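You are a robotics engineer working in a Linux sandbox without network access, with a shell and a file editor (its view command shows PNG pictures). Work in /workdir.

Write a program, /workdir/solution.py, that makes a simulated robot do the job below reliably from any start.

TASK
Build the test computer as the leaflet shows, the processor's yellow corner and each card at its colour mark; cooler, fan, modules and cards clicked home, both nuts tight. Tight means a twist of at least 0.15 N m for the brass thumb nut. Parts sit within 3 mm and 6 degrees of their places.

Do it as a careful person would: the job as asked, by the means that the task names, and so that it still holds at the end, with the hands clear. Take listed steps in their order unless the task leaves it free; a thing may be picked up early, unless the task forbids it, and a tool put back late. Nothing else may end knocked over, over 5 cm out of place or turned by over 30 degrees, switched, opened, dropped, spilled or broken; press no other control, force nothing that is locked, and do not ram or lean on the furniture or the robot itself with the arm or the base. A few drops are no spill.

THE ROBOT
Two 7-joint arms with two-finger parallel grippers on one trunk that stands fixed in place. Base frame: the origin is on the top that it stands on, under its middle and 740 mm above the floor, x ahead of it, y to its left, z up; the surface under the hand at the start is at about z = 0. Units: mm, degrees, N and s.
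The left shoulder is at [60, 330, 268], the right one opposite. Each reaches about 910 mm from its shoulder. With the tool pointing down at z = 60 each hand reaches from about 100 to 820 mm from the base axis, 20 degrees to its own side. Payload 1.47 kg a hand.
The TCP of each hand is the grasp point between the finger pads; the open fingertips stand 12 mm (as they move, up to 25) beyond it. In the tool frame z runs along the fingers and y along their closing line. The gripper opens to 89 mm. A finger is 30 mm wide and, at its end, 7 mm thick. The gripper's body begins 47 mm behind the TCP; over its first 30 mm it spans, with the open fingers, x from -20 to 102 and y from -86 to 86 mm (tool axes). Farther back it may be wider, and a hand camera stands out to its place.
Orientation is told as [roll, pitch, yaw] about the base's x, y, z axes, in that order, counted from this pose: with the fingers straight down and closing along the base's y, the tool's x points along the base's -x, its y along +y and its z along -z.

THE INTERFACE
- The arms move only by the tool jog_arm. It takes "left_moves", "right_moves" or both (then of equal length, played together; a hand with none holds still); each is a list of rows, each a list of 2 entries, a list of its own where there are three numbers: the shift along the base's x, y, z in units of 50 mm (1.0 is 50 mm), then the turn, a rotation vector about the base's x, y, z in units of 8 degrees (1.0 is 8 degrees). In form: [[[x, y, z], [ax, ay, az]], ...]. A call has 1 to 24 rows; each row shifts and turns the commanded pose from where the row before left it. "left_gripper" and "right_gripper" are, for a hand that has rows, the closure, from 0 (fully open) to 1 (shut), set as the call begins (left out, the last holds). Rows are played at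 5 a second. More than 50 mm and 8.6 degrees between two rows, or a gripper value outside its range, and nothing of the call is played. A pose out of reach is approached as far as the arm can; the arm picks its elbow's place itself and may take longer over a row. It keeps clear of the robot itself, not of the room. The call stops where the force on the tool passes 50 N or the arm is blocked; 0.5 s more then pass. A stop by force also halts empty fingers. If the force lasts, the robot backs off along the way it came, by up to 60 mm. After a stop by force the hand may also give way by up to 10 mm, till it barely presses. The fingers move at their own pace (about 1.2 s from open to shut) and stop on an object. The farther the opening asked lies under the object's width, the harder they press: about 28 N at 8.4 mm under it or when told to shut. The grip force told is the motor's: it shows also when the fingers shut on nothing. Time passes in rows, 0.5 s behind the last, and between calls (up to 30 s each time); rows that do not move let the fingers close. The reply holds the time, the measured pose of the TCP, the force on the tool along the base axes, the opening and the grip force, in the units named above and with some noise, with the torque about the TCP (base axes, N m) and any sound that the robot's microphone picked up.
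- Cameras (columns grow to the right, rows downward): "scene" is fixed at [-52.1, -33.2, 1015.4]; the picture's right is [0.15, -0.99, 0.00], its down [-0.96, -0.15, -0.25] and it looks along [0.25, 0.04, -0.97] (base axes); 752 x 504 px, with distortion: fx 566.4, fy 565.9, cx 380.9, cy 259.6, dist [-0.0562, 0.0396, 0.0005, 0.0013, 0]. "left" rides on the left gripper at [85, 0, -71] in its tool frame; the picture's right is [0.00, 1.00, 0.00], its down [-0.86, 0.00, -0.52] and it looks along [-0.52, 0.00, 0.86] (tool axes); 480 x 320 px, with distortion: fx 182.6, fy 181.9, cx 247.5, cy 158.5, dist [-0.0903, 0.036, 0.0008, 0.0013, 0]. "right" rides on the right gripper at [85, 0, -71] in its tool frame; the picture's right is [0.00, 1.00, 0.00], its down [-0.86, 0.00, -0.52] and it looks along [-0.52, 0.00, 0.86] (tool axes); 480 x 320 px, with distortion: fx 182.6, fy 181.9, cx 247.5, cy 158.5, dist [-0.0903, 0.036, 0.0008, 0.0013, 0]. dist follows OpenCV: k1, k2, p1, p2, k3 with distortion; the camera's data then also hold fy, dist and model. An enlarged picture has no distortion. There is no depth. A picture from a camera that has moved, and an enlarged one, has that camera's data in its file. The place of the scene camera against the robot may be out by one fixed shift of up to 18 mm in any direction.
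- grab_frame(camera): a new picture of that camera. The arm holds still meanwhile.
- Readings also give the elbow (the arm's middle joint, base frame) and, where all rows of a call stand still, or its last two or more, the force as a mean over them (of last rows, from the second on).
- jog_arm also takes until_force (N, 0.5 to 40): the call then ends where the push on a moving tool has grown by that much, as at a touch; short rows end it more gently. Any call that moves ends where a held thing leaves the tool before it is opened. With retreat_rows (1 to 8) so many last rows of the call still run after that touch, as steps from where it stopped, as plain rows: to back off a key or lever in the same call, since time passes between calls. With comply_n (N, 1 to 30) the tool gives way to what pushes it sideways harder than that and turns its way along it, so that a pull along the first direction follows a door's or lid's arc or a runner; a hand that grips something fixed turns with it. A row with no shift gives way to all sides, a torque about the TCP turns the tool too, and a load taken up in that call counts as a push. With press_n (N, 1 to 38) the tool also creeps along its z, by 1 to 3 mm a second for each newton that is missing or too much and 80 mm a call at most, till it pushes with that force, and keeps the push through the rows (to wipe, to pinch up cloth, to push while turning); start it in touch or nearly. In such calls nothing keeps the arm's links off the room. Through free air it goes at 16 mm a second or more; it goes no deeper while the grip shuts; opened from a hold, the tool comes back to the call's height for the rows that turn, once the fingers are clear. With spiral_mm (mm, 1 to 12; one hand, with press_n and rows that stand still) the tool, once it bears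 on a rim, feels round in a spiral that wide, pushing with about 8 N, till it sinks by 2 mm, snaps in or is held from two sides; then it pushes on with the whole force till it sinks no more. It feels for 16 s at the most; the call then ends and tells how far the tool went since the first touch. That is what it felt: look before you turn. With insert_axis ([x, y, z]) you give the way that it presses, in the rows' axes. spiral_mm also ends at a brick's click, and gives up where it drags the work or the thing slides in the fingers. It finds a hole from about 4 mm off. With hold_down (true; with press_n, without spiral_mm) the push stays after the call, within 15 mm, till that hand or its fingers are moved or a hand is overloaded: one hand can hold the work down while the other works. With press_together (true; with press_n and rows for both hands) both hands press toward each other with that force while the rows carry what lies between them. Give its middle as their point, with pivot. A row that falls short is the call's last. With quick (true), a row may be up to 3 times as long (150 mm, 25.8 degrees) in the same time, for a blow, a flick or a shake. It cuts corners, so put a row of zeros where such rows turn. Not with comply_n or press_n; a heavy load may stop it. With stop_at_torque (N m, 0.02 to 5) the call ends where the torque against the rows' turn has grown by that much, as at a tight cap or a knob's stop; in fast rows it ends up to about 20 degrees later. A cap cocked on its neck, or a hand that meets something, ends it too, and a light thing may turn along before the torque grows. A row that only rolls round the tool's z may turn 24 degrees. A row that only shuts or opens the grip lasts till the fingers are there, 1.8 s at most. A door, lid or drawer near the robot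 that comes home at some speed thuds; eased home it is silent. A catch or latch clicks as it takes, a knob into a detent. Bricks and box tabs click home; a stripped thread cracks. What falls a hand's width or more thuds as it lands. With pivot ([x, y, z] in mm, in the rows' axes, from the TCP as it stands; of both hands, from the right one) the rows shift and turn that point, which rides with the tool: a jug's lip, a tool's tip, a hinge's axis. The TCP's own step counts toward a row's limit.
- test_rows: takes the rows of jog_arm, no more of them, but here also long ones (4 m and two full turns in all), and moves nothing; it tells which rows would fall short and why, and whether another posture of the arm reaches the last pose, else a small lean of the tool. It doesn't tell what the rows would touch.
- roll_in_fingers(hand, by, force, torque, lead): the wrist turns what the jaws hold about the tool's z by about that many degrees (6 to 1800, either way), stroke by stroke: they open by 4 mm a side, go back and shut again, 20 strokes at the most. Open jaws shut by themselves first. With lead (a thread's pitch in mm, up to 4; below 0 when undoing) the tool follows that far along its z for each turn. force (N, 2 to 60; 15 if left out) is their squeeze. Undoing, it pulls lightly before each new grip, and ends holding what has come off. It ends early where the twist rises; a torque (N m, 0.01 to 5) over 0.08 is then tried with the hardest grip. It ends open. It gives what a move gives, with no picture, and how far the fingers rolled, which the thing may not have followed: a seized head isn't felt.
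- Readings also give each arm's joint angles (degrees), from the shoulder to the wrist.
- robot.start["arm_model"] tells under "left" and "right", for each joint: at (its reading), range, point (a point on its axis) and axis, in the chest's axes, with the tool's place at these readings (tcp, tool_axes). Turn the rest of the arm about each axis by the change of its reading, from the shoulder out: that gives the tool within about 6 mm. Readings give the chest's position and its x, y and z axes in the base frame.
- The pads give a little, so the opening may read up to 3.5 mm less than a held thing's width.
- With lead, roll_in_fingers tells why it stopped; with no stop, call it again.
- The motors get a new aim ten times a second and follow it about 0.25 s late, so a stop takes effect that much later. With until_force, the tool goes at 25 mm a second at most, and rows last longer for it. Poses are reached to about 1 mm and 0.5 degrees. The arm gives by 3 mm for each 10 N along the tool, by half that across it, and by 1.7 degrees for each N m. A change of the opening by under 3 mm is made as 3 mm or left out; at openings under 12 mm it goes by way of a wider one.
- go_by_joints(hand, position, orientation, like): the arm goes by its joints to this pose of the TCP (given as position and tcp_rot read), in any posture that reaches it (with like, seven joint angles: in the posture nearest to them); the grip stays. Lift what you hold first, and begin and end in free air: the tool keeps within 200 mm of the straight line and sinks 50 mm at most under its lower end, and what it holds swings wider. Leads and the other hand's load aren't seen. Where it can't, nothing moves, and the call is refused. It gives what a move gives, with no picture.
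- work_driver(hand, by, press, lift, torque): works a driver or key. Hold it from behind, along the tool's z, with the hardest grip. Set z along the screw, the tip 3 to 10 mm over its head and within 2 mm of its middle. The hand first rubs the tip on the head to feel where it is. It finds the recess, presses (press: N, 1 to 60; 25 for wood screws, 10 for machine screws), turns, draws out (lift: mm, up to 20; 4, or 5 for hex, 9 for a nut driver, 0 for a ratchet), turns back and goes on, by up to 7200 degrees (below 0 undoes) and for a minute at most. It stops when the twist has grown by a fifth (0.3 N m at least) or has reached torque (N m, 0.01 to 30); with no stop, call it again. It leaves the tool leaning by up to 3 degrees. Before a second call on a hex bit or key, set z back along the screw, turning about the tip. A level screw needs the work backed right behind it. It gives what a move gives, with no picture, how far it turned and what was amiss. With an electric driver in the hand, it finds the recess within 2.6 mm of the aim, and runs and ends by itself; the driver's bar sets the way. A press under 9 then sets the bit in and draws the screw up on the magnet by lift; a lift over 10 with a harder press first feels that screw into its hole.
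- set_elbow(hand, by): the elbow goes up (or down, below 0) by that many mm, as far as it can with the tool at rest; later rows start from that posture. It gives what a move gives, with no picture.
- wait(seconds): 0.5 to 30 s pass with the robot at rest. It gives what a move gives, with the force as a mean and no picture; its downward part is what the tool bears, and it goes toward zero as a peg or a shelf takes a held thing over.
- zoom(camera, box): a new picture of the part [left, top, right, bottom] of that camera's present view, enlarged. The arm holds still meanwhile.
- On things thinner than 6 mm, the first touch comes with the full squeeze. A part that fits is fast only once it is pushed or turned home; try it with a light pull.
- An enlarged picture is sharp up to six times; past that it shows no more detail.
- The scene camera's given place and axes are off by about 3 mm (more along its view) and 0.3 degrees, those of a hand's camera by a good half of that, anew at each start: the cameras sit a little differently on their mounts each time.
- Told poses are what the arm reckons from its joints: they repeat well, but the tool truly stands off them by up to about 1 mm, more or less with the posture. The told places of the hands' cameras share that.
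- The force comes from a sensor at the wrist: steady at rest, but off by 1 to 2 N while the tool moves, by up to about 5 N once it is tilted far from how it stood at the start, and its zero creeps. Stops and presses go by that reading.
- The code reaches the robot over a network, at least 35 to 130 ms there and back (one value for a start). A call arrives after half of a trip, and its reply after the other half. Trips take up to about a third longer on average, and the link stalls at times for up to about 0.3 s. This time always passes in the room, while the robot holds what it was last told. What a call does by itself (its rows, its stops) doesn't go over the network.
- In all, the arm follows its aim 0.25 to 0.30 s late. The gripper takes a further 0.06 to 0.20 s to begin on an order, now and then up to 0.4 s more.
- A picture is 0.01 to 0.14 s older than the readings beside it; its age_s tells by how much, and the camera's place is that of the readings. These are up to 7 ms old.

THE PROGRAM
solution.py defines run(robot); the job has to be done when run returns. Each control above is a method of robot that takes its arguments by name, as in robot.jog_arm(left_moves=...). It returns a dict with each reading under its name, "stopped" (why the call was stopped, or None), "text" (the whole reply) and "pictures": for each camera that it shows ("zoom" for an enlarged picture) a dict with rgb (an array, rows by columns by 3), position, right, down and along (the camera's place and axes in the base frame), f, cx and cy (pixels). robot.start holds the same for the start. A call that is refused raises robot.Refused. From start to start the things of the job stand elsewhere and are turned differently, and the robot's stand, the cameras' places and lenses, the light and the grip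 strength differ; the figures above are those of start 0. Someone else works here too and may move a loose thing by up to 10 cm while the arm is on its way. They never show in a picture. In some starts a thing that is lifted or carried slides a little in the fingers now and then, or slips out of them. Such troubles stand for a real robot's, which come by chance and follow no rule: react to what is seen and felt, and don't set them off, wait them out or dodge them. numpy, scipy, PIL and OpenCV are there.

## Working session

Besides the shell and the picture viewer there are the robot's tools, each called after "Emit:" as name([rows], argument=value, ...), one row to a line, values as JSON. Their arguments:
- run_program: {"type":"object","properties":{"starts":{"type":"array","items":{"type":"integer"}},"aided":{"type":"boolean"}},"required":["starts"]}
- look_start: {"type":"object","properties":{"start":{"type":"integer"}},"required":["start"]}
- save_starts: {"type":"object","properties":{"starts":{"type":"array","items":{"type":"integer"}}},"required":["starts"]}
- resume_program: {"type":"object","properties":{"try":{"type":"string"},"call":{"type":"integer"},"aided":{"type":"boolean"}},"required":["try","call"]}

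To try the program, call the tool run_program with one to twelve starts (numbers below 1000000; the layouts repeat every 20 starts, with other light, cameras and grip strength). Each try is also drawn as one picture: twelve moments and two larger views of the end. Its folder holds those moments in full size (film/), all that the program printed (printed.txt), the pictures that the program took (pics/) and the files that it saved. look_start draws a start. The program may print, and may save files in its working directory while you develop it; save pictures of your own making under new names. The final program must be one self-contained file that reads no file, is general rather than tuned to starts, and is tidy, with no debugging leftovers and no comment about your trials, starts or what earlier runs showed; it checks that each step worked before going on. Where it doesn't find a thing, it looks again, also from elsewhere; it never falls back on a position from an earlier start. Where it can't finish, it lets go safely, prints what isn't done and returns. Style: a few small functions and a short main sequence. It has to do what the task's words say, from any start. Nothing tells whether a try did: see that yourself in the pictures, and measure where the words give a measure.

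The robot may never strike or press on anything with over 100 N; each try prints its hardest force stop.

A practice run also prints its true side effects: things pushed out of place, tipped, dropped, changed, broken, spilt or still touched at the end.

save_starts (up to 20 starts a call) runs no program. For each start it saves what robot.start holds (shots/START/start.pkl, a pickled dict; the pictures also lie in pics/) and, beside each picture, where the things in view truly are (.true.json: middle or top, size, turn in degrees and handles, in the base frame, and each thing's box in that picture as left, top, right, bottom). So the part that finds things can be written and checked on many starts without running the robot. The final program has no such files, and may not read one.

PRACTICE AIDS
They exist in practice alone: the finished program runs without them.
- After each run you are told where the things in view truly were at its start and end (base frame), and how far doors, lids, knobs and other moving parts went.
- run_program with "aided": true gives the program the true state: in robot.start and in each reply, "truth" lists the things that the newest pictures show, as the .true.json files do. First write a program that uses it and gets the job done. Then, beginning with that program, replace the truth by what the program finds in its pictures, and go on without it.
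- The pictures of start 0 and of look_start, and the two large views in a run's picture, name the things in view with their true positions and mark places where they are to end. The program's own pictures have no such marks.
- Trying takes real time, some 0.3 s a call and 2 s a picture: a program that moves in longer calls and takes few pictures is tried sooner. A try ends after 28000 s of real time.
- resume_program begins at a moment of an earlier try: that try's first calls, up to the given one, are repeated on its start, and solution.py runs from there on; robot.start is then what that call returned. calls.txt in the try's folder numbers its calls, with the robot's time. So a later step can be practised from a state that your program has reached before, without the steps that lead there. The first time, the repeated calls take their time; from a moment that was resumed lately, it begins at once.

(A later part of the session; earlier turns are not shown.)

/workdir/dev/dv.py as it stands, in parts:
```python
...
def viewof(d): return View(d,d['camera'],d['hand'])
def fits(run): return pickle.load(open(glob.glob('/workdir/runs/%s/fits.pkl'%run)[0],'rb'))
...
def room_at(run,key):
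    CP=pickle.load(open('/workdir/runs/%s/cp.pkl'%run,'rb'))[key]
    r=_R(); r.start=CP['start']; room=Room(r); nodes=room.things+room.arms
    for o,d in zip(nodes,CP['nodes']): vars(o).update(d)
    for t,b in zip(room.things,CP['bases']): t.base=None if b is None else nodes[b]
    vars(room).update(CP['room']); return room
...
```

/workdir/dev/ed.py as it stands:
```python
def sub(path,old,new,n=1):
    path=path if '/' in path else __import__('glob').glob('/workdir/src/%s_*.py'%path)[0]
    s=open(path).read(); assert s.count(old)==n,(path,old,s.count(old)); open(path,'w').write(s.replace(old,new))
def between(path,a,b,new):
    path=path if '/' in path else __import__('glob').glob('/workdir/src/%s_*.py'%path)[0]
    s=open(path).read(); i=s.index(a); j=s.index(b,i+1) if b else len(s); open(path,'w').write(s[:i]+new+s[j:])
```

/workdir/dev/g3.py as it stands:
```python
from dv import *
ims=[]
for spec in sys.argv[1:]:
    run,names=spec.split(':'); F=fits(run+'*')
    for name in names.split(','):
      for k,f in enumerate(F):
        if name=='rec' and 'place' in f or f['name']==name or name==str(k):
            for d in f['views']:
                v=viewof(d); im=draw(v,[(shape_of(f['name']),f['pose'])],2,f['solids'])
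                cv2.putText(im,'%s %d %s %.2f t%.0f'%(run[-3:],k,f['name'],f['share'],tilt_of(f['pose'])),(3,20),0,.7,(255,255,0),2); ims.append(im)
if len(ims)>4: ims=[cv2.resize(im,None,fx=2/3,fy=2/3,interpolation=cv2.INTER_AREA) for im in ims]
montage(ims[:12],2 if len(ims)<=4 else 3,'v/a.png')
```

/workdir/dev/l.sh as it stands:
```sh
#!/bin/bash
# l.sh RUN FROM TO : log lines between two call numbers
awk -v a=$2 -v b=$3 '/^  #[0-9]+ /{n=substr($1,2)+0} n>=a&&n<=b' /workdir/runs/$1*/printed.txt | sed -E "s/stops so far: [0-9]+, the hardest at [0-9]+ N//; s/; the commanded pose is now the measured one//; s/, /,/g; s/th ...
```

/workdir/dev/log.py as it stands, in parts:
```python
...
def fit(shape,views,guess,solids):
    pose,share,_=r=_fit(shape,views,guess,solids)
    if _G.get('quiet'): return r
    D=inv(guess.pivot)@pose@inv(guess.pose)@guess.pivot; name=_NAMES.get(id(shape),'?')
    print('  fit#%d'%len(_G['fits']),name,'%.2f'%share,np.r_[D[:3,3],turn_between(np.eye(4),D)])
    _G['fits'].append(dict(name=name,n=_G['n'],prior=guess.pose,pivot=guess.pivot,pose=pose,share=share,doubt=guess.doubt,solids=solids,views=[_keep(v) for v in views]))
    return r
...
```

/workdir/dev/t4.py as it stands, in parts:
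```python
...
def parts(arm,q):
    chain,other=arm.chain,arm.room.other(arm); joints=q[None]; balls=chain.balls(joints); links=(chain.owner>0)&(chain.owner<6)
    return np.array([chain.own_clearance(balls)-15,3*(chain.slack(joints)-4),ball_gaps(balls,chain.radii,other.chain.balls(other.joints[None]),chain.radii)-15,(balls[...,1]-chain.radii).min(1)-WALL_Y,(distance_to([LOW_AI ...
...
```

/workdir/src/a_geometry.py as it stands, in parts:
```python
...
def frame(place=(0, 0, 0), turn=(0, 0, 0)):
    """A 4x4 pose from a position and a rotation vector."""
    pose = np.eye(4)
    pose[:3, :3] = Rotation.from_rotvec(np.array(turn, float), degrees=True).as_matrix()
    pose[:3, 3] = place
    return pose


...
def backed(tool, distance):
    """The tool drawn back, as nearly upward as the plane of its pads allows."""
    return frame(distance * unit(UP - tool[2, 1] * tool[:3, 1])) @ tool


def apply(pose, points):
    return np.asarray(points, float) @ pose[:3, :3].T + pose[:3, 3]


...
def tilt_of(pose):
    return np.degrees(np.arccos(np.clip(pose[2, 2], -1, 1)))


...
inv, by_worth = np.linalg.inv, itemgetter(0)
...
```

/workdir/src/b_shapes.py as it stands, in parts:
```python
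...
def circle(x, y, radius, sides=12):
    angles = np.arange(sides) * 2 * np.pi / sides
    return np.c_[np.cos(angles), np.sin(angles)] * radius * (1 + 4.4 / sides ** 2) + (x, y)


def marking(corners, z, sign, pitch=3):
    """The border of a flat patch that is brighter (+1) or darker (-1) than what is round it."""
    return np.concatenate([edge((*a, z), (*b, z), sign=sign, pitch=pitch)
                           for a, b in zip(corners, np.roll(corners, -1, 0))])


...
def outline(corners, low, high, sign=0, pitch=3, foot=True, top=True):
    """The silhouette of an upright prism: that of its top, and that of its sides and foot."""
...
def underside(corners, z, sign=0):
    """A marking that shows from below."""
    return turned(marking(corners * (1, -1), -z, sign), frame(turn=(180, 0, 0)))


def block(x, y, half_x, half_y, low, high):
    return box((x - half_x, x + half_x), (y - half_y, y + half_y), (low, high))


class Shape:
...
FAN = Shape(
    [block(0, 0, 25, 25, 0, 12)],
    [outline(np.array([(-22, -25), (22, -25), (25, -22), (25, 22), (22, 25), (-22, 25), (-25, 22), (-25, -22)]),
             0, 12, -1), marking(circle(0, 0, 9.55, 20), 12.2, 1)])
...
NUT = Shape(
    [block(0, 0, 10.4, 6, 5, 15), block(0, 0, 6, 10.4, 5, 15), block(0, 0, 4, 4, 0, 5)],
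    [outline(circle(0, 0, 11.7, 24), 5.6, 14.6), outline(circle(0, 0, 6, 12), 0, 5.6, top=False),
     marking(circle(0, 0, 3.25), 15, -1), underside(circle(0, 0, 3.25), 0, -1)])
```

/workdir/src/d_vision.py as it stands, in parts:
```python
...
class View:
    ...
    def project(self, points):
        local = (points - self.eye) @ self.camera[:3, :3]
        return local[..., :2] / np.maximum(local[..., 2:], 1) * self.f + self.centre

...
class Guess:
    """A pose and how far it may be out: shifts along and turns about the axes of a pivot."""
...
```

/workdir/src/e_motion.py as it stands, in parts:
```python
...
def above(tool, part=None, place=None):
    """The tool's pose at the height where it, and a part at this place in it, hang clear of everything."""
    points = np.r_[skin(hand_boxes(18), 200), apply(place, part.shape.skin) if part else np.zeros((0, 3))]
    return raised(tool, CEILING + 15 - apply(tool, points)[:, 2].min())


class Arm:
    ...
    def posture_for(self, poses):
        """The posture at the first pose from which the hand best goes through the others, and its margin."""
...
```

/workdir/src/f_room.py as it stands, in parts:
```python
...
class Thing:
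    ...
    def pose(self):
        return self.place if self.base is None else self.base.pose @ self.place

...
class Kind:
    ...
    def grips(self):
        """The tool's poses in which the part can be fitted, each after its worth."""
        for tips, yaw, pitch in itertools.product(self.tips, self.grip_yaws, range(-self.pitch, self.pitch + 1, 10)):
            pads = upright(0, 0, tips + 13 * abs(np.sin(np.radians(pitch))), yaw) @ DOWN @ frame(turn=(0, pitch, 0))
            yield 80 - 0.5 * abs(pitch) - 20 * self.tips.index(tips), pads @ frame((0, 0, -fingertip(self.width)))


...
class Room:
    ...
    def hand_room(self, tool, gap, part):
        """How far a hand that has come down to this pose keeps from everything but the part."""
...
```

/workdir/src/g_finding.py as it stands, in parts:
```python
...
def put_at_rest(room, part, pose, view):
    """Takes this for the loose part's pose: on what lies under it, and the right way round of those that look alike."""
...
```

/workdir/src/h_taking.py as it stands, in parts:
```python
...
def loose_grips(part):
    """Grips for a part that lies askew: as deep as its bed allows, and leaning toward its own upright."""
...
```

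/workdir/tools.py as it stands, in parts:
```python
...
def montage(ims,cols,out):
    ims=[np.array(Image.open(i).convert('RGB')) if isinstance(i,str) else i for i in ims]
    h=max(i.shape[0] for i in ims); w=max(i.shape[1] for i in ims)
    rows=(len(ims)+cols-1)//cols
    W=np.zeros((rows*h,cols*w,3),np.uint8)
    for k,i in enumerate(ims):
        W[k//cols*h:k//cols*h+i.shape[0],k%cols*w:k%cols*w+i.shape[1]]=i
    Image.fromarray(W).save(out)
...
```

```bash
cd /workdir && dev/l.sh 042_start41 128 166 200 | grep -v "^ fit#\(7[3-9]\|8\)"; python3 dev/g3.py 042_start41:66,70,72,89 && echo ok
```

```text
 #128 197s jog l {'force': 8} p[264.1,-64.0,44.9] r[0.0,0.3,22.3] F[-0.3,-0.1,0.1] g59.9/0 
 #129 198s jog l {'force': 6} p[264.2,-63.7,27.3] r[0.0,0.3,22.3] F[-0.6,0.0,0.1] g59.9/0 
 #130 200s jog l {'force': 4} p[264.1,-63.5,24.7] r[0.0,0.3,22.3] F[-0.6,0.2,0.1] g59.9/0 
 #131 203s jog l {'gripper': 1.0} p[264.2,-64.2,24.6] r[0.1,-0.1,22.3] F[-0.3,0.2,0.3] g50.0/27 
 #132 204s jog l p[264.3,-64.3,43.7] r[0.1,-0.1,22.3] F[-0.2,0.3,-0.4] g50.0/28 
 #133 206s jog l p[264.2,-64.4,168.5] r[0.2,-0.1,22.3] F[-0.3,0.1,-0.1] g50.0/28 
 * seat 35.0 0.0
 #134 208s go_ l p[304.1,44.6,196.6] r[-5.3,-10.3,59.8] F[-0.1,0.0,-0.2] g50.0/28 [21,-20,32,140,-1,56,-68] 
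 #135 210s go_ l p[281.1,144.2,168.5] r[-0.2,0.1,92.4] F[-0.4,0.0,-0.3] g50.0/27 [40,-33,0,157,0,56,-48] 
 #136 211s jog l p[305.7,145.2,167.7] r[-0.1,0.1,92.8] F[-0.3,0.2,-0.2] g50.0/27 
 #138 212s jog l p[256.1,143.7,168.1] r[-0.1,0.0,92.8] F[-0.7,-0.1,-0.1] g50.0/28 
 fit#67 CHASSIS 0.89 [-1.07 -2.87 -0.65 -0.01 0.01 -0. ]
 fit#68 FAN 0.45 [ 1.01 -0.03 2.88 0. 0.58 -0. ]
 fit#69 FAN 0.69 [-1.39 -0.1 5.26 0. -0.67 -0. ]
 fit#70 FAN 0.71 [-1.39 -0.1 5.25 0. -0.76 -0. ]
 #141 214s jog l p[280.3,140.5,172.5] r[-0.2,0.8,92.7] F[-0.8,0.1,-0.1] g50.0/28 
 #142 218s jog l {'force': 8} p[279.9,140.9,105.4] r[-0.1,0.7,92.7] F[-0.3,0.1,0.0] g50.0/27 
 fit#71 CHASSIS 0.99 [-0.11 0.02 -0.08 -0. 0.01 0. ]
 fit#72 FAN 0.80 [ 0.09 -0.08 0.02 0.01 -0.26 0. ]
 #144 220s jog l {'force': 6} p[279.9,140.7,97.2] r[-0.1,0.7,92.7] F[-0.5,0.1,0.1] g50.0/27 
 #145 221s jog l {'force': 6} p[280.3,139.1,97.3] r[0.2,1.1,92.8] F[-0.3,0.2,-0.3] g50.0/27 
 #146 222s jog l {'force': 6} p[279.9,140.9,96.9] r[0.2,1.1,92.2] F[-0.4,0.0,0.2] g50.0/28 
 #147 224s jog l {'force': 6} p[279.3,140.2,96.5] r[-0.1,0.7,92.8] F[-0.5,0.3,-0.2] g50.0/28 
 #148 225s jog l {'force': 6} p[281.0,140.0,97.8] r[-0.1,0.7,92.8] F[-0.3,0.2,-0.2] g50.0/27 
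 #149 226s jog l {'force': 4} p[281.1,140.1,94.3] r[0.2,1.0,92.8] F[-0.6,0.4,0.7] g50.0/28 stopped in row 4 (left hand): TOUCH
 * touch 6.77
 #150 229s jog l p[280.4,140.5,94.2] r[0.1,0.9,92.9] F[-1.9,0.4,7.1] g50.0/27 
 #151 232s jog l p[280.4,140.3,94.1] r[0.0,0.7,92.8] F[-0.8,3.0,13.3] g50.0/27 
 #152 234s jog l p[280.4,140.3,93.1] r[0.0,1.1,92.8] F[-2.6,-0.5,17.5] g50.0/27 
 #153 237s jog l p[280.3,140.4,92.9] r[-0.1,1.4,92.8] F[-0.5,2.2,23.6] g50.0/28 
 #154 239s jog l p[280.3,140.5,92.7] r[-0.3,1.8,92.8] F[-1.8,-1.5,26.4] g50.0/27 
 #155 242s jog l p[280.1,140.6,91.4] r[-0.8,2.0,92.8] F[-0.7,1.6,31.6] g50.0/28 
 #156 244s jog l p[279.7,140.9,91.3] r[-0.9,2.1,92.6] F[0.4,-1.0,2.6] g50.0/27 
 * press False [-0.63 0.28 -3.78]
fan: it did not go in
 #159 248s jog l p[279.2,141.4,110.3] r[-0.8,2.1,92.6] F[-0.2,0.0,-0.3] g50.0/28 
 #160 250s jog l p[279.0,141.3,173.0] r[-0.9,2.1,92.6] F[-0.2,0.1,0.2] g50.0/27 
 #161 251s go_ r p[345.0,-349.3,500.3] r[0.0,-0.2,180.0] F[-0.1,-0.1,0.4] g88.4/0 [-4,-26,0,96,0,111,-4] 
 #162 253s go_ l p[368.3,226.9,341.8] r[0.2,1.3,135.7] F[-0.4,0.2,-0.1] g50.0/27 [18,-31,0,127,1,83,-26] 
 #163 255s go_ l p[345.1,350.2,500.3] r[-0.1,0.2,-180.0] F[-0.2,0.0,-0.4] g15.2/2 [-3,-27,0,96,0,110,-4] heard: thud | stopped (left hand): the held thing left the tool
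fan: the left arm was stopped on its way
 #166 259s jog l {'gripper': 0.89} p[345.2,350.2,500.1] r[-0.1,0.2,-180.0] F[-0.3,-0.1,0.0] g10.0/0 
ok
```

View /workdir/v/a.png

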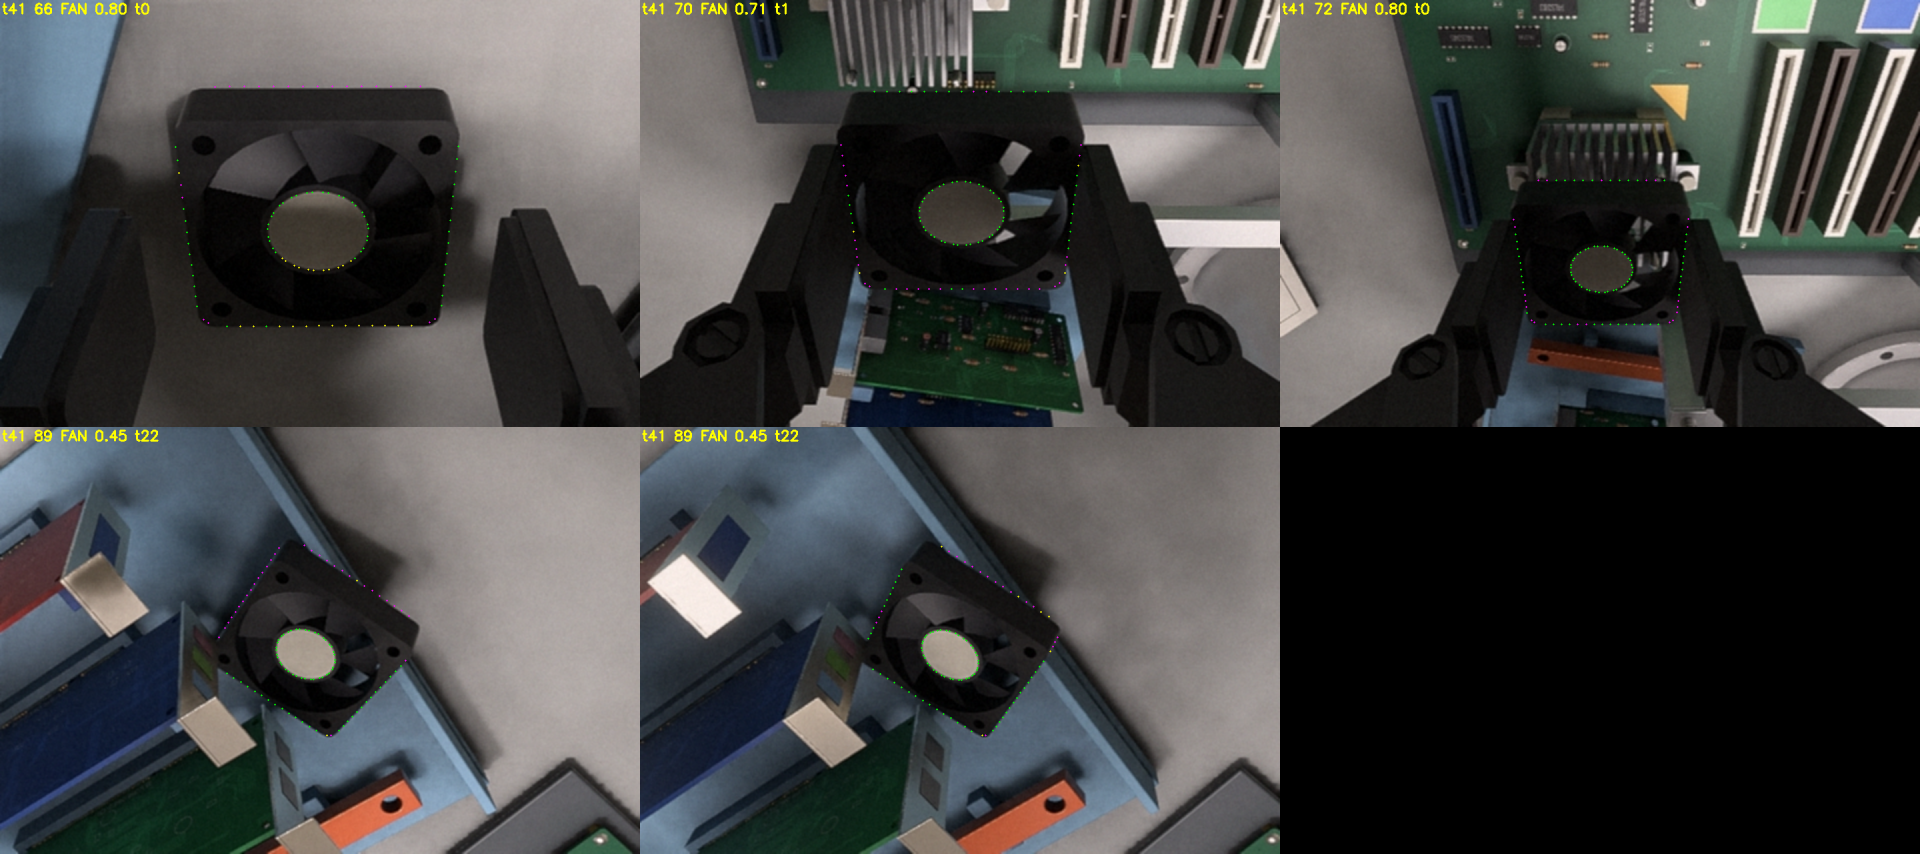

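```bash
cd /workdir && python3 dev/sum.py 042_start44 '(1|10) ' 3500; for r in runs/04[0-2]* runs/03[0-9]*; do python3 dev/sum.py $(basename $r) '[12] ' 3000 | grep -oE "^(#####.{0,14})? ?[12] (cooler|fan)|touch [0-9.-]+|press [A-Za-z]+" | tr '\n' ' '; done
```

```text
##### 042_start44 1 cooler#66: {rec#56 COOLER 0.09 x2 [403 -147 28] tilt 94} 
   !! cooler: it is not where it was
      Cs69 Cs69 Cr67 Cr67 Cr94 Cr95 Fn67 Rr86 My89 My88 Cd85 Cd76 Cd81 Br72 Nt88 Nt48(#72 -0,-0,-0,-0,-0,-0) {rec#73 COOLER 0.39 x1 [401 -141 22] tilt 15} surveyed s93 [] {rec#74 COOLER 0.34 x2 [401 -144 28] tilt 15} pick right tilt 15.1 tool tilt 22.3 mid [1.5 -0 13.9] Cr72 Cr36(#76 -0,-0,-0,-0,-0,-0) 
   !! cooler: it is not where it was
      Cs72 Cs72 Cr69 Cr78 Cr94 Cr94 Fn67 Rr86 My88 My90 Cd82 Cd81 Cd81 Br73 Nt88 Nt55 {rec#93 COOLER 0.42 x1 [401 -142 24] tilt 15} surveyed s134 [] {rec#94 COOLER 0.34 x2 [400 -145 27] tilt 15} pick right tilt 15.0 tool tilt 22.1 mid [1.5 0 13.9] Cr71 Cr40(#96 -0,-0,-0,-0,0,-1) [g52.1] seat 35.0 180.0 Cs79 Cr32(#98 -0,0,1,-0,2,0) Cr82(#99 -3,-0,8,-0,1,-0) Cs100 Cr81 touch 1.7 press True [0.3 -0.2 -0.3]
10 nut#500: {rec#163 NUT 0.84 x2 [299 -329 17] tilt 2} pick right tilt 0.0 tool tilt 0.0 mid [-0 -0 18.6] Nt90 Nt88 [g22.9] <#525 stopped in row 4 (right hand): the held thing left the tool> 
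   !! nut: the right hand met something
      Cs72 Cs72 Cr95(#168 5,0,-0,-0,-0,0) Cr97 Cr80 Cr87 Nt52 {rec#173 NUT 0.02 x1 [307 -344 14] tilt 89} {rec#174 NUT 0.73 x1 [312 -375 18] tilt 21} surveyed s541 [] {rec#175 NUT 0.62 x2 [307 -374 1] tilt 3} pick right tilt 0.0 tool tilt 0.0 mid [-0 0 18.6] Nt44(#176 -1,-1,-0,-0,0,0) Nt40(#177 -0,-1,-0,0,0,0) 
   !! nut: it is not where it was
      Cs74 Cs74 Cr98 Cr98 Cr84 Cr84 Nt54 {rec#185 NUT 0.72 x1 [312 -375 17] tilt 22} surveyed s573 [] {rec#186 NUT 0.53 x2 [306 -374 1] tilt 6} pick right tilt 0.0 tool tilt 0.0 mid [-0 -0 18.6] Nt50 Nt33(#188 0,-2,0,0,-0,0) 
   !! nut: it is not where it was
      Cs73 Cs73 Cr98 Cr98 Cr86 Cr80 Nt51 {rec#196 NUT 0.71 x1 [312 -374 17] tilt 22} surveyed s605 [] {rec#197 NUT 0.60 x2 [307 -373 2] tilt 4} pick right tilt 0.0 tool tilt 0.0 mid [-0 -0 18.6] Nt47(#198 -1,-1,-0,-0,0,0) Nt42(#199 -0,-2,-0,0,-0,0) [g23.6] seat 35.0 0.0 Cs90 Nt41(#201 0,-0,0,-0,-0,0) Nt42(#202 0,-0,0,-0,-1,0) Nt40(#203 0,-0,0,-0,-2,0) Sd70 Cs95 Nt47(#206 0,-0,0,-0,0,0) Nt46(#207 0,-0,-0,-0,0,0) Nt54 touch 10.2 sank to [1.1 -1.7 1.2] pull [0.2 -0.3 -0.8] 
   !! nut: it did not go in
      surveyed s658 [] seat 35.0 0.0 Cs96 Nt35(#217 1,-0,2,0,-0,0) Nt40(#218 -1,0,4,-0,-1,0) Nt36(#219 -3,-0,5,-0,22,0) Sd71 Cs96 Nt44(#222 -0,-0,0,0,-0,0) Nt45(#223 -0,-0,0,0,-1,0) Nt46(#224 -0,-0,0,0,-1,0) touch 9.8 sank to [-1.5 -0.5 2.7] pull [0 0.3 -0.7] 
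   !! nut: it did not go in
      surveyed s688 [] seat 35.0 0.0 Cs97 Nt44(#233 0,0,-0,-0,-0,0) Nt45(#234 0,0,-0,-0,-0,0) Nt44(#235 -0,0,0,-0,-1,-0) Sd69 Cs90 Nt40(#238 0,-0,-0,0,-0,0) Nt42(#239 0,-0,-0,0,-0,0) Nt44(#240 0,-0,-0,0,-1,0) touch 10.0 sank to [-1.4 -0.7 1.9] pull [-0.1 0.2 -0.3] 
   !! nut: it did not go in
      surveyed s722 [] seat 35.0 0.0 Cs98 Nt45(#249 2,0,2,0,1,0) Nt45(#250 0,-0,3,0,1,0) Nt45(#251 0,-0,3,0,1,0) Sd60 Cs92 Nt44(#254 -0,-0,0,-0,-0,0) Nt47(#255 -1,-0,1,0,-1,0) Nt58 touch 9.4 sank to [-2.3 -0.0 3.2] pull [-0.1 0 0.6] 
   !! nut: it did not go in
      lay [438.6 120.1 34.8] tool tilt 0.0 part tilt 0.9 margin 35.0
RESULT [10] real 698 cpu 157 zoo 240/78 go_ 139/114 jog 359/321 wai 18/8
##### 042_start41 1 cooler touch 6.6 press True 2 fan touch 6.7 press False ##### 042_start43 1 cooler touch 2.0 press True 2 fan touch 5.6 press True ##### 042_start44 1 cooler touch 1.7 press True 2 fan touch 4.7 press True ##### 036_start42 1 cooler touch 6.0 press True 2 fan touch 6.2 press True Traceback (most recent call last):
  File "/workdir/dev/sum.py", line 13, in <module>
    v=[float(x) for x in m[4].split()]; big=max(map(abs,v))
       ~~~~~^^^
ValueError: could not convert string to float: '0]'
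Traceback (most recent call last):
  File "/workdir/dev/sum.py", line 13, in <module>
    v=[float(x) for x in m[4].split()]; big=max(map(abs,v))
       ~~~~~^^^
ValueError: could not convert string to float: '0]'
Traceback (most recent call last):
  File "/workdir/dev/sum.py", line 13, in <module>
    v=[float(x) for x in m[4].split()]; big=max(map(abs,v))
       ~~~~~^^^
ValueError: could not convert string to float: '0]'
Traceback (most recent call last):
  File "/workdir/dev/sum.py", line 13, in <module>
    v=[float(x) for x in m[4].split()]; big=max(map(abs,v))
       ~~~~~^^^
ValueError: could not convert string to float: '0]'
Traceback (most recent call last):
  File "/workdir/dev/sum.py", line 13, in <module>
    v=[float(x) for x in m[4].split()]; big=max(map(abs,v))
       ~~~~~^^^
ValueError: could not convert string to float: '0]'
Traceback (most recent call last):
  File "/workdir/dev/sum.py", line 13, in <module>
    v=[float(x) for x in m[4].split()]; big=max(map(abs,v))
       ~~~~~^^^
ValueError: could not convert string to float: '0]'
Traceback (most recent call last):
  File "/workdir/dev/sum.py", line 13, in <module>
    v=[float(x) for x in m[4].split()]; big=max(map(abs,v))
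       ~~~~~^^^
ValueError: could not convert string to float: '0]'
Traceback (most recent call last):
  File "/workdir/dev/sum.py", line 13, in <module>
    v=[float(x) for x in m[4].split()]; big=max(map(abs,v))
       ~~~~~^^^
ValueError: could not convert string to float: '0]'
Traceback (most recent call last):
  File "/workdir/dev/sum.py", line 13, in <module>
    v=[float(x) for x in m[4].split()]; big=max(map(abs,v))
       ~~~~~^^^
ValueError: could not convert string to float: '0]'
Traceback (most recent call last):
  File "/workdir/dev/sum.py", line 13, in <module>
    v=[float(x) for x in m[4].split()]; big=max(map(abs,v))
       ~~~~~^^^
ValueError: could not convert string to float: '0]'
Traceback (most recent call last):
  File "/workdir/dev/sum.py", line 13, in <module>
    v=[float(x) for x in m[4].split()]; big=max(map(abs,v))
       ~~~~~^^^
ValueError: could not convert string to float: '0]'
Traceback (most recent call last):
  File "/workdir/dev/sum.py", line 13, in <module>
    v=[float(x) for x in m[4].split()]; big=max(map(abs,v))
       ~~~~~^^^
ValueError: could not convert string to float: '0]'
```

```bash
cd /workdir && dev/l.sh 042_start44 516 528 200; python3 dev/g3.py 042_start44:165,174,175,177,201,56,76 && echo ok
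```

```text
 #516 837s jog r {'gripper': 0.62} p[299.7,-329.1,169.4] r[0.0,0.1,41.8] F[-0.6,-0.2,-0.6] g34.4/0 
 fit#164 NUT 0.90 [-0.74 -0.77 -0.03 -0.01 0. -0.1 ]
 #518 842s jog r {'force': 8} p[299.1,-330.1,62.2] r[0.0,0.1,41.8] F[-0.8,-0.6,-0.6] g34.4/0 
 fit#165 NUT 0.88 [ 0.01 0.61 -0. -0.03 0.03 0.03]
 #520 844s jog r {'force': 8} p[299.2,-330.1,62.2] r[0.0,0.1,41.8] F[-0.9,-0.5,-0.6] g34.4/0 
 #521 846s jog r {'force': 6} p[299.3,-329.6,39.0] r[0.0,0.1,41.8] F[-0.9,-0.5,-0.3] g34.4/0 
 #522 847s jog r {'force': 4} p[299.4,-329.6,35.9] r[0.0,0.1,41.8] F[-0.8,-0.5,-0.6] g34.4/0 
 #523 850s jog r {'gripper': 1.0} p[299.4,-329.6,36.0] r[0.0,0.1,41.8] F[-0.8,-0.4,-0.2] g22.9/28 
 #524 851s jog r p[298.7,-329.4,56.2] r[0.0,0.1,41.8] F[-0.8,-0.6,-1.2] g22.9/28 
 #525 853s jog r p[298.3,-329.6,154.3] r[-0.2,0.0,41.7] F[-1.0,-0.9,-0.6] g0.0/18 stopped in row 4 (right hand): the held thing left the tool
nut: the right hand met something
 #527 856s jog r {'gripper': 0.89} p[298.3,-329.6,154.2] r[-0.1,0.0,41.7] F[-0.8,-0.6,-0.7] g9.9/0 
 #528 857s jog r p[298.4,-329.6,167.8] r[-0.2,0.0,41.7] F[-0.8,-0.3,-0.7] g9.9/0 
ok
```

View /workdir/v/a.png

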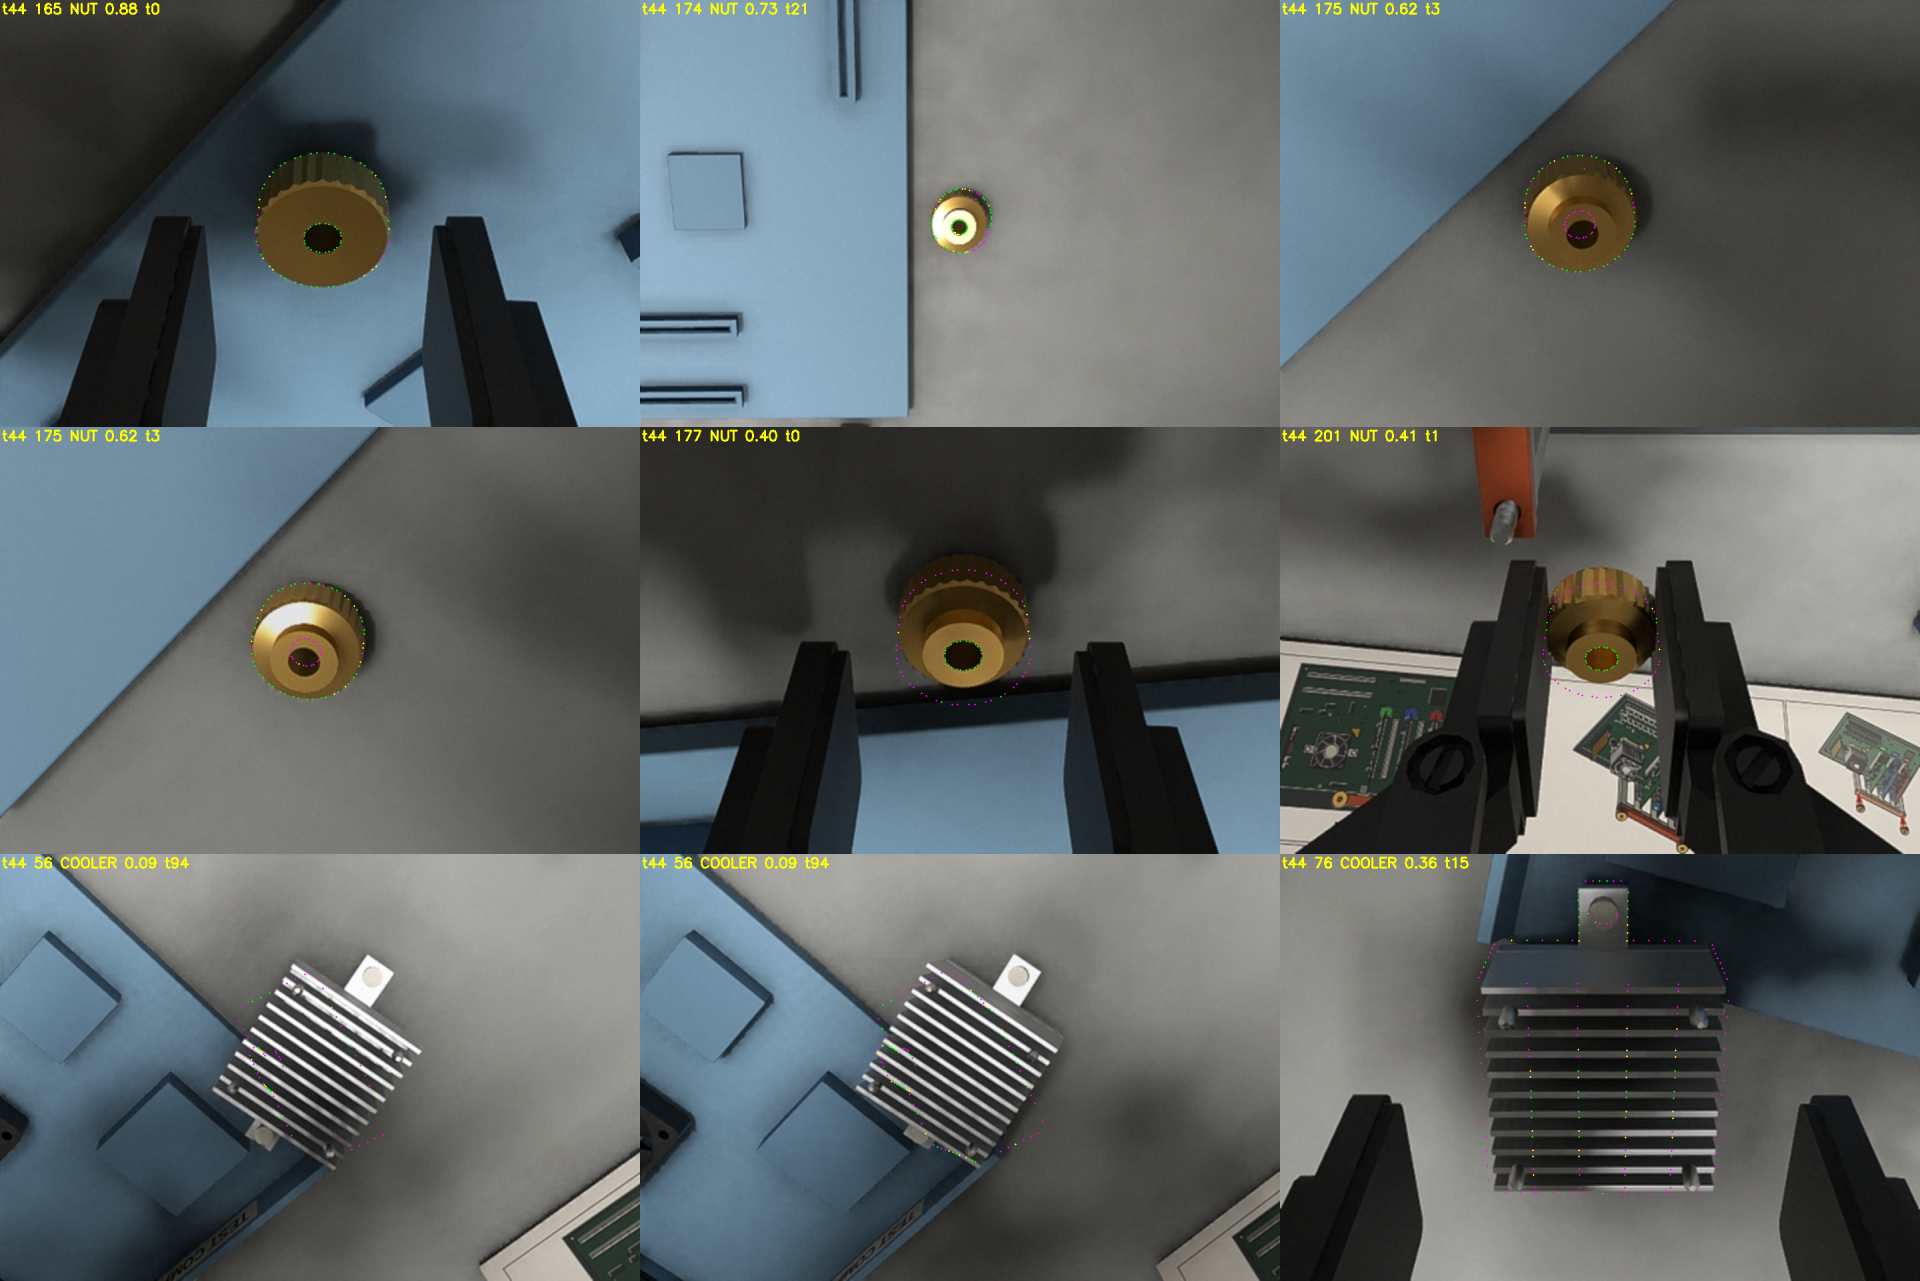

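```bash
cd /workdir && cat > dev/n1.py <<'E'
from dv import *
F=fits('042_start44')
def circ(v,im,pose,r,z,col,s):
    P=np.c_[circle(0,0,r/(1+4.4/72**2),72),np.full(72,z)]
    for a in v.project(apply(pose,P)): cv2.circle(im,tuple(np.round((a+.5)*s-.5).astype(int).tolist()),1,col,-1)
HOLE=Shape([block(0,0,1,1,1,2)],[underside(circle(0,0,3.25,24),0,-1)])
HOLE2=Shape([block(0,0,1,1,1,2)],[marking(circle(0,0,3.25,24),15,-1)])
ims=[]
for k,j,up in ((177,0,0),(175,0,0),(201,0,0),(165,0,1)):
    v=viewof(F[k]['views'][j])
    if up: pose=F[k]['pose']
    else:
        top=apply(F[177 if k!=201 else 201]['pose'],(0,0,15)); pose=frame(top,(180,0,0))
        m=fit(HOLE,[v],Guess(pose,pose,(2,2,.01,.01,.01,.01)),[]); pose=m.pose; print(m.share,pose[:3,3])
    s=5; c=v.project(apply(pose,(0,0,7))).astype(int)
    im=cv2.resize(np.clip(v.rgb*1.5,0,255).astype(np.uint8),None,fx=s,fy=s,interpolation=cv2.INTER_CUBIC)
    for r,z,col in ((3.25,15*up,(0,255,0)),(6.5,0,(255,0,0)),(6.5,4,(255,0,255)),(11.7,7,(0,255,255)),(11.7,14.3,(0,0,255)),(11.25,15,(255,255,255))): circ(v,im,pose,r,z,col,s)
    ims.append(cv2.getRectSubPix(im,(720,720),(float(c[0]*s),float(c[1]*s))))
montage(ims,2,'v/a.png')
E
python3 dev/n1.py
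```

```text
0.2708333333333333 [ 307.24 -372.87   14.91]
0.20833333333333334 [ 310.51 -372.54   14.91]
0.2708333333333333 [357.44  11.2  157.68]
```

```bash
cd /workdir && python3 - <<'E'
import sys; sys.path.insert(0,'dev')
from ed import *
sub('b',"marking(corners * (1, -1), -z, sign)","marking(corners[::-1] * (1, -1), -z, sign)")
E
python3 dev/n1.py
```

```text
1.0 [ 306.96 -373.71   14.91]
1.0 [ 306.76 -373.41   14.91]
1.0 [361.25  10.28 157.68]
```

View /workdir/v/a.png

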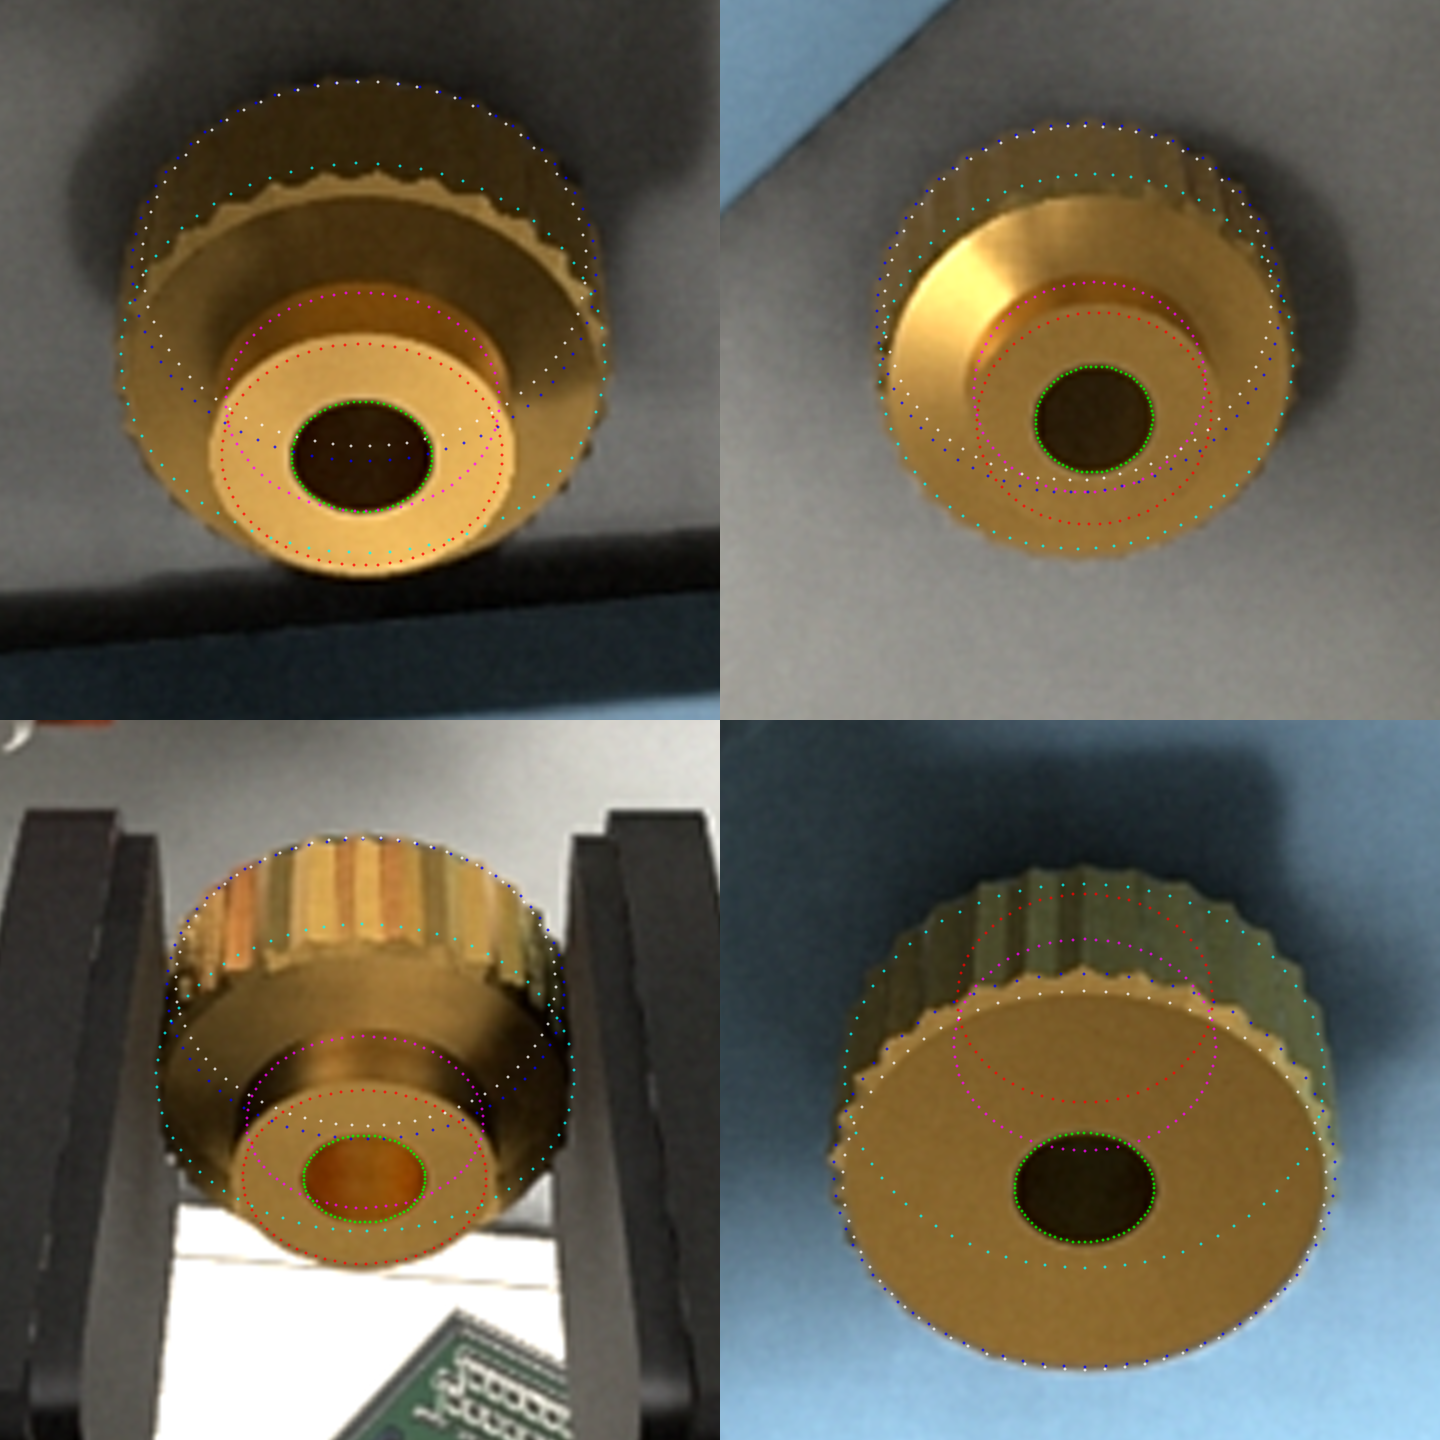

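```bash
cd /workdir && python3 - <<'E'
import sys; sys.path.insert(0,'dev')
from ed import *
sub('b',"""outline(circle(0, 0, 6, 12), 0, 5.6, top=False),
     marking(circle(0, 0, 3.25), 15, -1), underside(circle(0, 0, 3.25), 0, -1)])""","""outline(circle(0, 0, 7), 0, 4, top=False),
     marking(circle(0, 0, 3.25), 15, -1), underside(circle(0, 0, 3.25), 0, -1), underside(circle(0, 0, 7), 0)])""")
sub('b',"block(0, 0, 4, 4, 0, 5)]","block(0, 0, 4.9, 4.9, 0, 5)]")
E
cat dev/bench.py; cat dev/mkbench.py | head -40
```

```text
import os,dv
for x in os.environ.get("EXP","").split(): exec(open("dev/%s.py"%x).read(),vars(dv))
from dv import *
from multiprocessing import Pool
B=pickle.load(open(os.environ.get('B','dev/bench.pkl'),'rb'))
class R:
    def __init__(s,b): s.b=b
    def solids(s,*a): return s.b['solids']
class P:
    def __init__(s,b): s.shape=shape_of(b['name'])
def one(b):
    cv2.setNumThreads(1); t=time.time(); V=[viewof(d) for d in b['views']]; m=recognise(R(b),P(b),V,b['place'])
    return m,time.time()-t
if __name__=='__main__':
    if len(sys.argv)>1: B=[b for b in B if any(a in b['name']+' '+b['tag'] for a in sys.argv[1:])]
    with Pool(2) as p: M=p.map(one,B,1)
    ims=[]; rows={}
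    for b,((w,pose),t) in zip(B,M):
        sh=shape_of(b['name']); v=viewof(b['views'][0]); s='%.2f'%w
        if b['centre'] is None: rows.setdefault('NEG',[]).append(b['name'][:3]+' '+s); bad=False
        else:
            e=np.linalg.norm(v.project(apply(pose,sh.middle))-v.project(b['centre']))/v.f*np.linalg.norm(b['centre']-v.eye); dt=tilt_of(pose)-b['tilt']
            bad=e>6 or abs(dt)>12
            rows.setdefault(b['name']+(' near' if len(b['views'])>1 else ''),[]).append(('[BAD %s t%.0f/%s e%.0f %s]'%(b['tag'],tilt_of(pose),b['tilt'],e,s)) if bad else '%s(%s%+.0f)'%(s,b['tilt'],dt))
        if bad or os.environ.get('ALL') and b['centre'] is not None:
            z=2; u=(v.project(b['place'])*z).round().astype(int)
            ims.append(cv2.copyMakeBorder(draw(v,[(sh,pose)],z,b['solids']),200,200,200,200,0)[u[1]:u[1]+400,u[0]:u[0]+400].copy())
    for k,r in rows.items(): print(k,' '.join(r))
    print('time',np.mean([t for m,t in M]))
    if ims: montage(ims[:12],4,'v/a.png')
from dv import *
TN={'NUT':'brass thumb nut','FAN':'cooler fan','COOLER':'processor cooler','PROCESSOR':'processor','BAR':'clamp bar'}
SH={'nut':'NUT','fan':'FAN','coo':'COOLER','pro':'PROCESSOR','cla':'BAR'}
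B=[]; rng=np.random.default_rng(1)
for d in sorted(glob.glob('runs/030*')):
    run=d[5:]; D=data(run); V=D['views']; room=room_at(run,0)
    for i,(k,side,t,dd) in enumerate(V):
        if 'far' in t: vs=[dd]
        elif 'near' in t and i+1<len(V) and V[i+1][2]==t: vs=[dd,V[i+1][3]]
        else: continue
        if t[:3] not in SH: continue
        n=SH[t[:3]]; v=viewof(dd); T=[a for a in D['truth'][k] if a['name']==TN[n]]
        a=min(T,key=lambda a:np.linalg.norm(v.project(np.array(a['centre']))-(240,160)))
        if np.linalg.norm(v.project(np.array(a['centre']))-(240,160))>50: continue
        if 'far' in t and np.linalg.norm(v.eye-a['centre'])>720: continue
        B.append(dict(tag='%s %s %s'%(run[-2:],side[0],t[-4:]),name=n,views=vs,place=np.array(a['centre'])+rng.normal(size=3)*4,solids=room.solids()[:3],centre=np.array(a['centre'],float),tilt=a['tilt']))
for d in sorted(glob.glob('runs/03[45]*')):
    run=d[5:]; lay=int(run.split('start')[1])%20; T=truth_of(lay)+EXTRA.get(lay,[])
    for k,f in enumerate(fits(run)):
        if 'place' not in f: continue
        a=min((a for a in T if a['name']==TN[f['name']]),key=lambda a:np.linalg.norm(a['centre']-f['place']))
        pos=np.linalg.norm(a['centre']-f['place'])<35
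        if pos and f['name']=='NUT' and a['tilt']==0 and lay%3: continue
        B.append(dict(tag='%s #%d'%(run[-3:],k),name=f['name'],views=f['views'],place=f['place'],solids=f['solids'],centre=np.array(a['centre'],float) if pos else None,tilt=a['tilt']))
for b in list(B):
    if b['centre'] is not None and len(b['views'])==1 and b['name'] in('FAN','COOLER') and b['tag'][0]=='1':
        for n in ('FAN','COOLER','PROCESSOR'):
            if n!=b['name']: B.append(dict(b,name=n,centre=None,tag=b['tag']+' on '+b['name'][:3]))
pickle.dump(B,open('dev/bench.pkl','wb')); print(len(B),sum(b['centre'] is None for b in B))
```

```bash
cd /workdir && cat > dev/n2.py <<'E'
from dv import *
room=room_at('042_start41','s213'); F=fits('042_start41'); part=room.parts[2]
put_at_rest(room,part,F[106]['pose'],viewof(F[106]['views'][0])); print(part.middle,apply(F[106]['pose'],FAN.middle),tilt_of(part.pose))
for label,G in (('seat',list(part.kind.grips())),('loose',list(loose_grips(part)))):
    R=[]
    for w,g in G:
        hr=room.hand_room(part.pose@g,part.kind.width+10,part)
        R.append((hr,w,g))
    R.sort(key=lambda r:-r[0]); print(label,len(G))
    for hr,w,g in R[:6]:
        tool=part.pose@g; way=[above(backed(tool,50),part,inv(g)),backed(tool,50),tool]
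        print('  room %.1f worth %.0f'%(hr,w),tool[:3,3],tool[:3,2],[round(a.posture_for(way)[1]) for a in room.arms])
E
python3 dev/n2.py; python3 dev/bench.py NUT
```

```text
[336.31 341.3   28.06] [335.82 340.61  26.25] 22.174326762947125
seat 40
  room -4.8 worth 75 [332.43 344.    48.13] [ 0.21 -0.13 -0.97] [-1000, 13]
  room -4.8 worth 55 [331.14 344.29  51.37] [ 0.21 -0.13 -0.97] [-1000, 12]
  room -4.8 worth 75 [332.43 344.    48.13] [ 0.21 -0.13 -0.97] [-1000, 13]
  room -4.8 worth 55 [331.14 344.29  51.37] [ 0.21 -0.13 -0.97] [-1000, 12]
  room -6.4 worth 50 [328.85 335.82  52.45] [ 0.27  0.25 -0.93] [27, 0]
  room -6.4 worth 50 [328.85 335.82  52.45] [ 0.27  0.25 -0.93] [35, -3]
loose 193
  room -1.1 worth -25 [345.05 346.24  44.44] [-0.6  -0.27 -0.75] [-1000, 4]
  room -1.1 worth -45 [344.39 346.8   48.41] [-0.45 -0.26 -0.85] [-1000, 35]
  room -1.1 worth -25 [344.39 346.8   48.41] [-0.45 -0.26 -0.85] [-1000, 30]
  room -2.1 worth -55 [345.15 346.82  47.54] [-0.72 -0.28 -0.63] [-1000, -36]
  room -2.2 worth -40 [345.3  346.15  43.6 ] [-0.72 -0.28 -0.63] [-1000, -37]
  room -2.2 worth -40 [344.89 346.91  48.38] [-0.6  -0.27 -0.75] [-1000, 6]
NUT 0.91(44-3) 0.85(0+5) 0.92(44+2) 0.87(44-0) 0.85(0+4) 0.86(0+4) 0.77(51-0) 0.81(51+1) 0.71(90-0) 0.59(90-4) 0.54(90+1) 0.85(90+1) 0.84(53-0)
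NUT near 0.85(44-0) 0.84(44-0) 0.80(0+2) 0.70(51-2)
NEG NUT 0.05 NUT 0.07 NUT 0.17
time 6.210813510417938
```

```bash
cd /workdir && for r in runs/04[0-2]* runs/03[6-9]*; do python3 dev/sum.py $(basename $r) '[3-9] ' 3000 2>/dev/null | grep -oE "[3-9] (reg|mem|card|clamp)|touch [0-9.-]+|press [A-Za-z]+|tilt -?[0-9.]+ seat" | tr '\n' ' ' | sed 's/touch //g; s/press //g; s/ seat//g'; echo; done | grep .
```

```text
9 clamp 6.4 
3 reg tilt -0.4 5.1 True 4 mem tilt -1.3 4.4 True 5 mem tilt 1.5 8.2 True 6 card tilt 0.9 5.6 True 7 card tilt 0.9 6.0 True 8 card tilt 0.7 5.3 True 9 clamp 0.6 
3 reg tilt -0.5 8.5 True 4 mem tilt -1.2 4.9 True 5 mem tilt -1.5 4.9 True 6 card tilt 0.5 5.4 True 7 card tilt 0.5 5.8 True 8 card tilt 1.1 5.8 True 9 clamp 10.7 -0.3 
3 reg 5.9 True 4 mem 6.9 False 5.4 True 5 mem 4.4 True 6 card 6.5 True 7 card 5.0 True 8 card 5.0 True 9 clamp 19.5 19.7 19.7 19.4 19.5 19.6 19.2 20.3 20.2 10.4 0.4 
```

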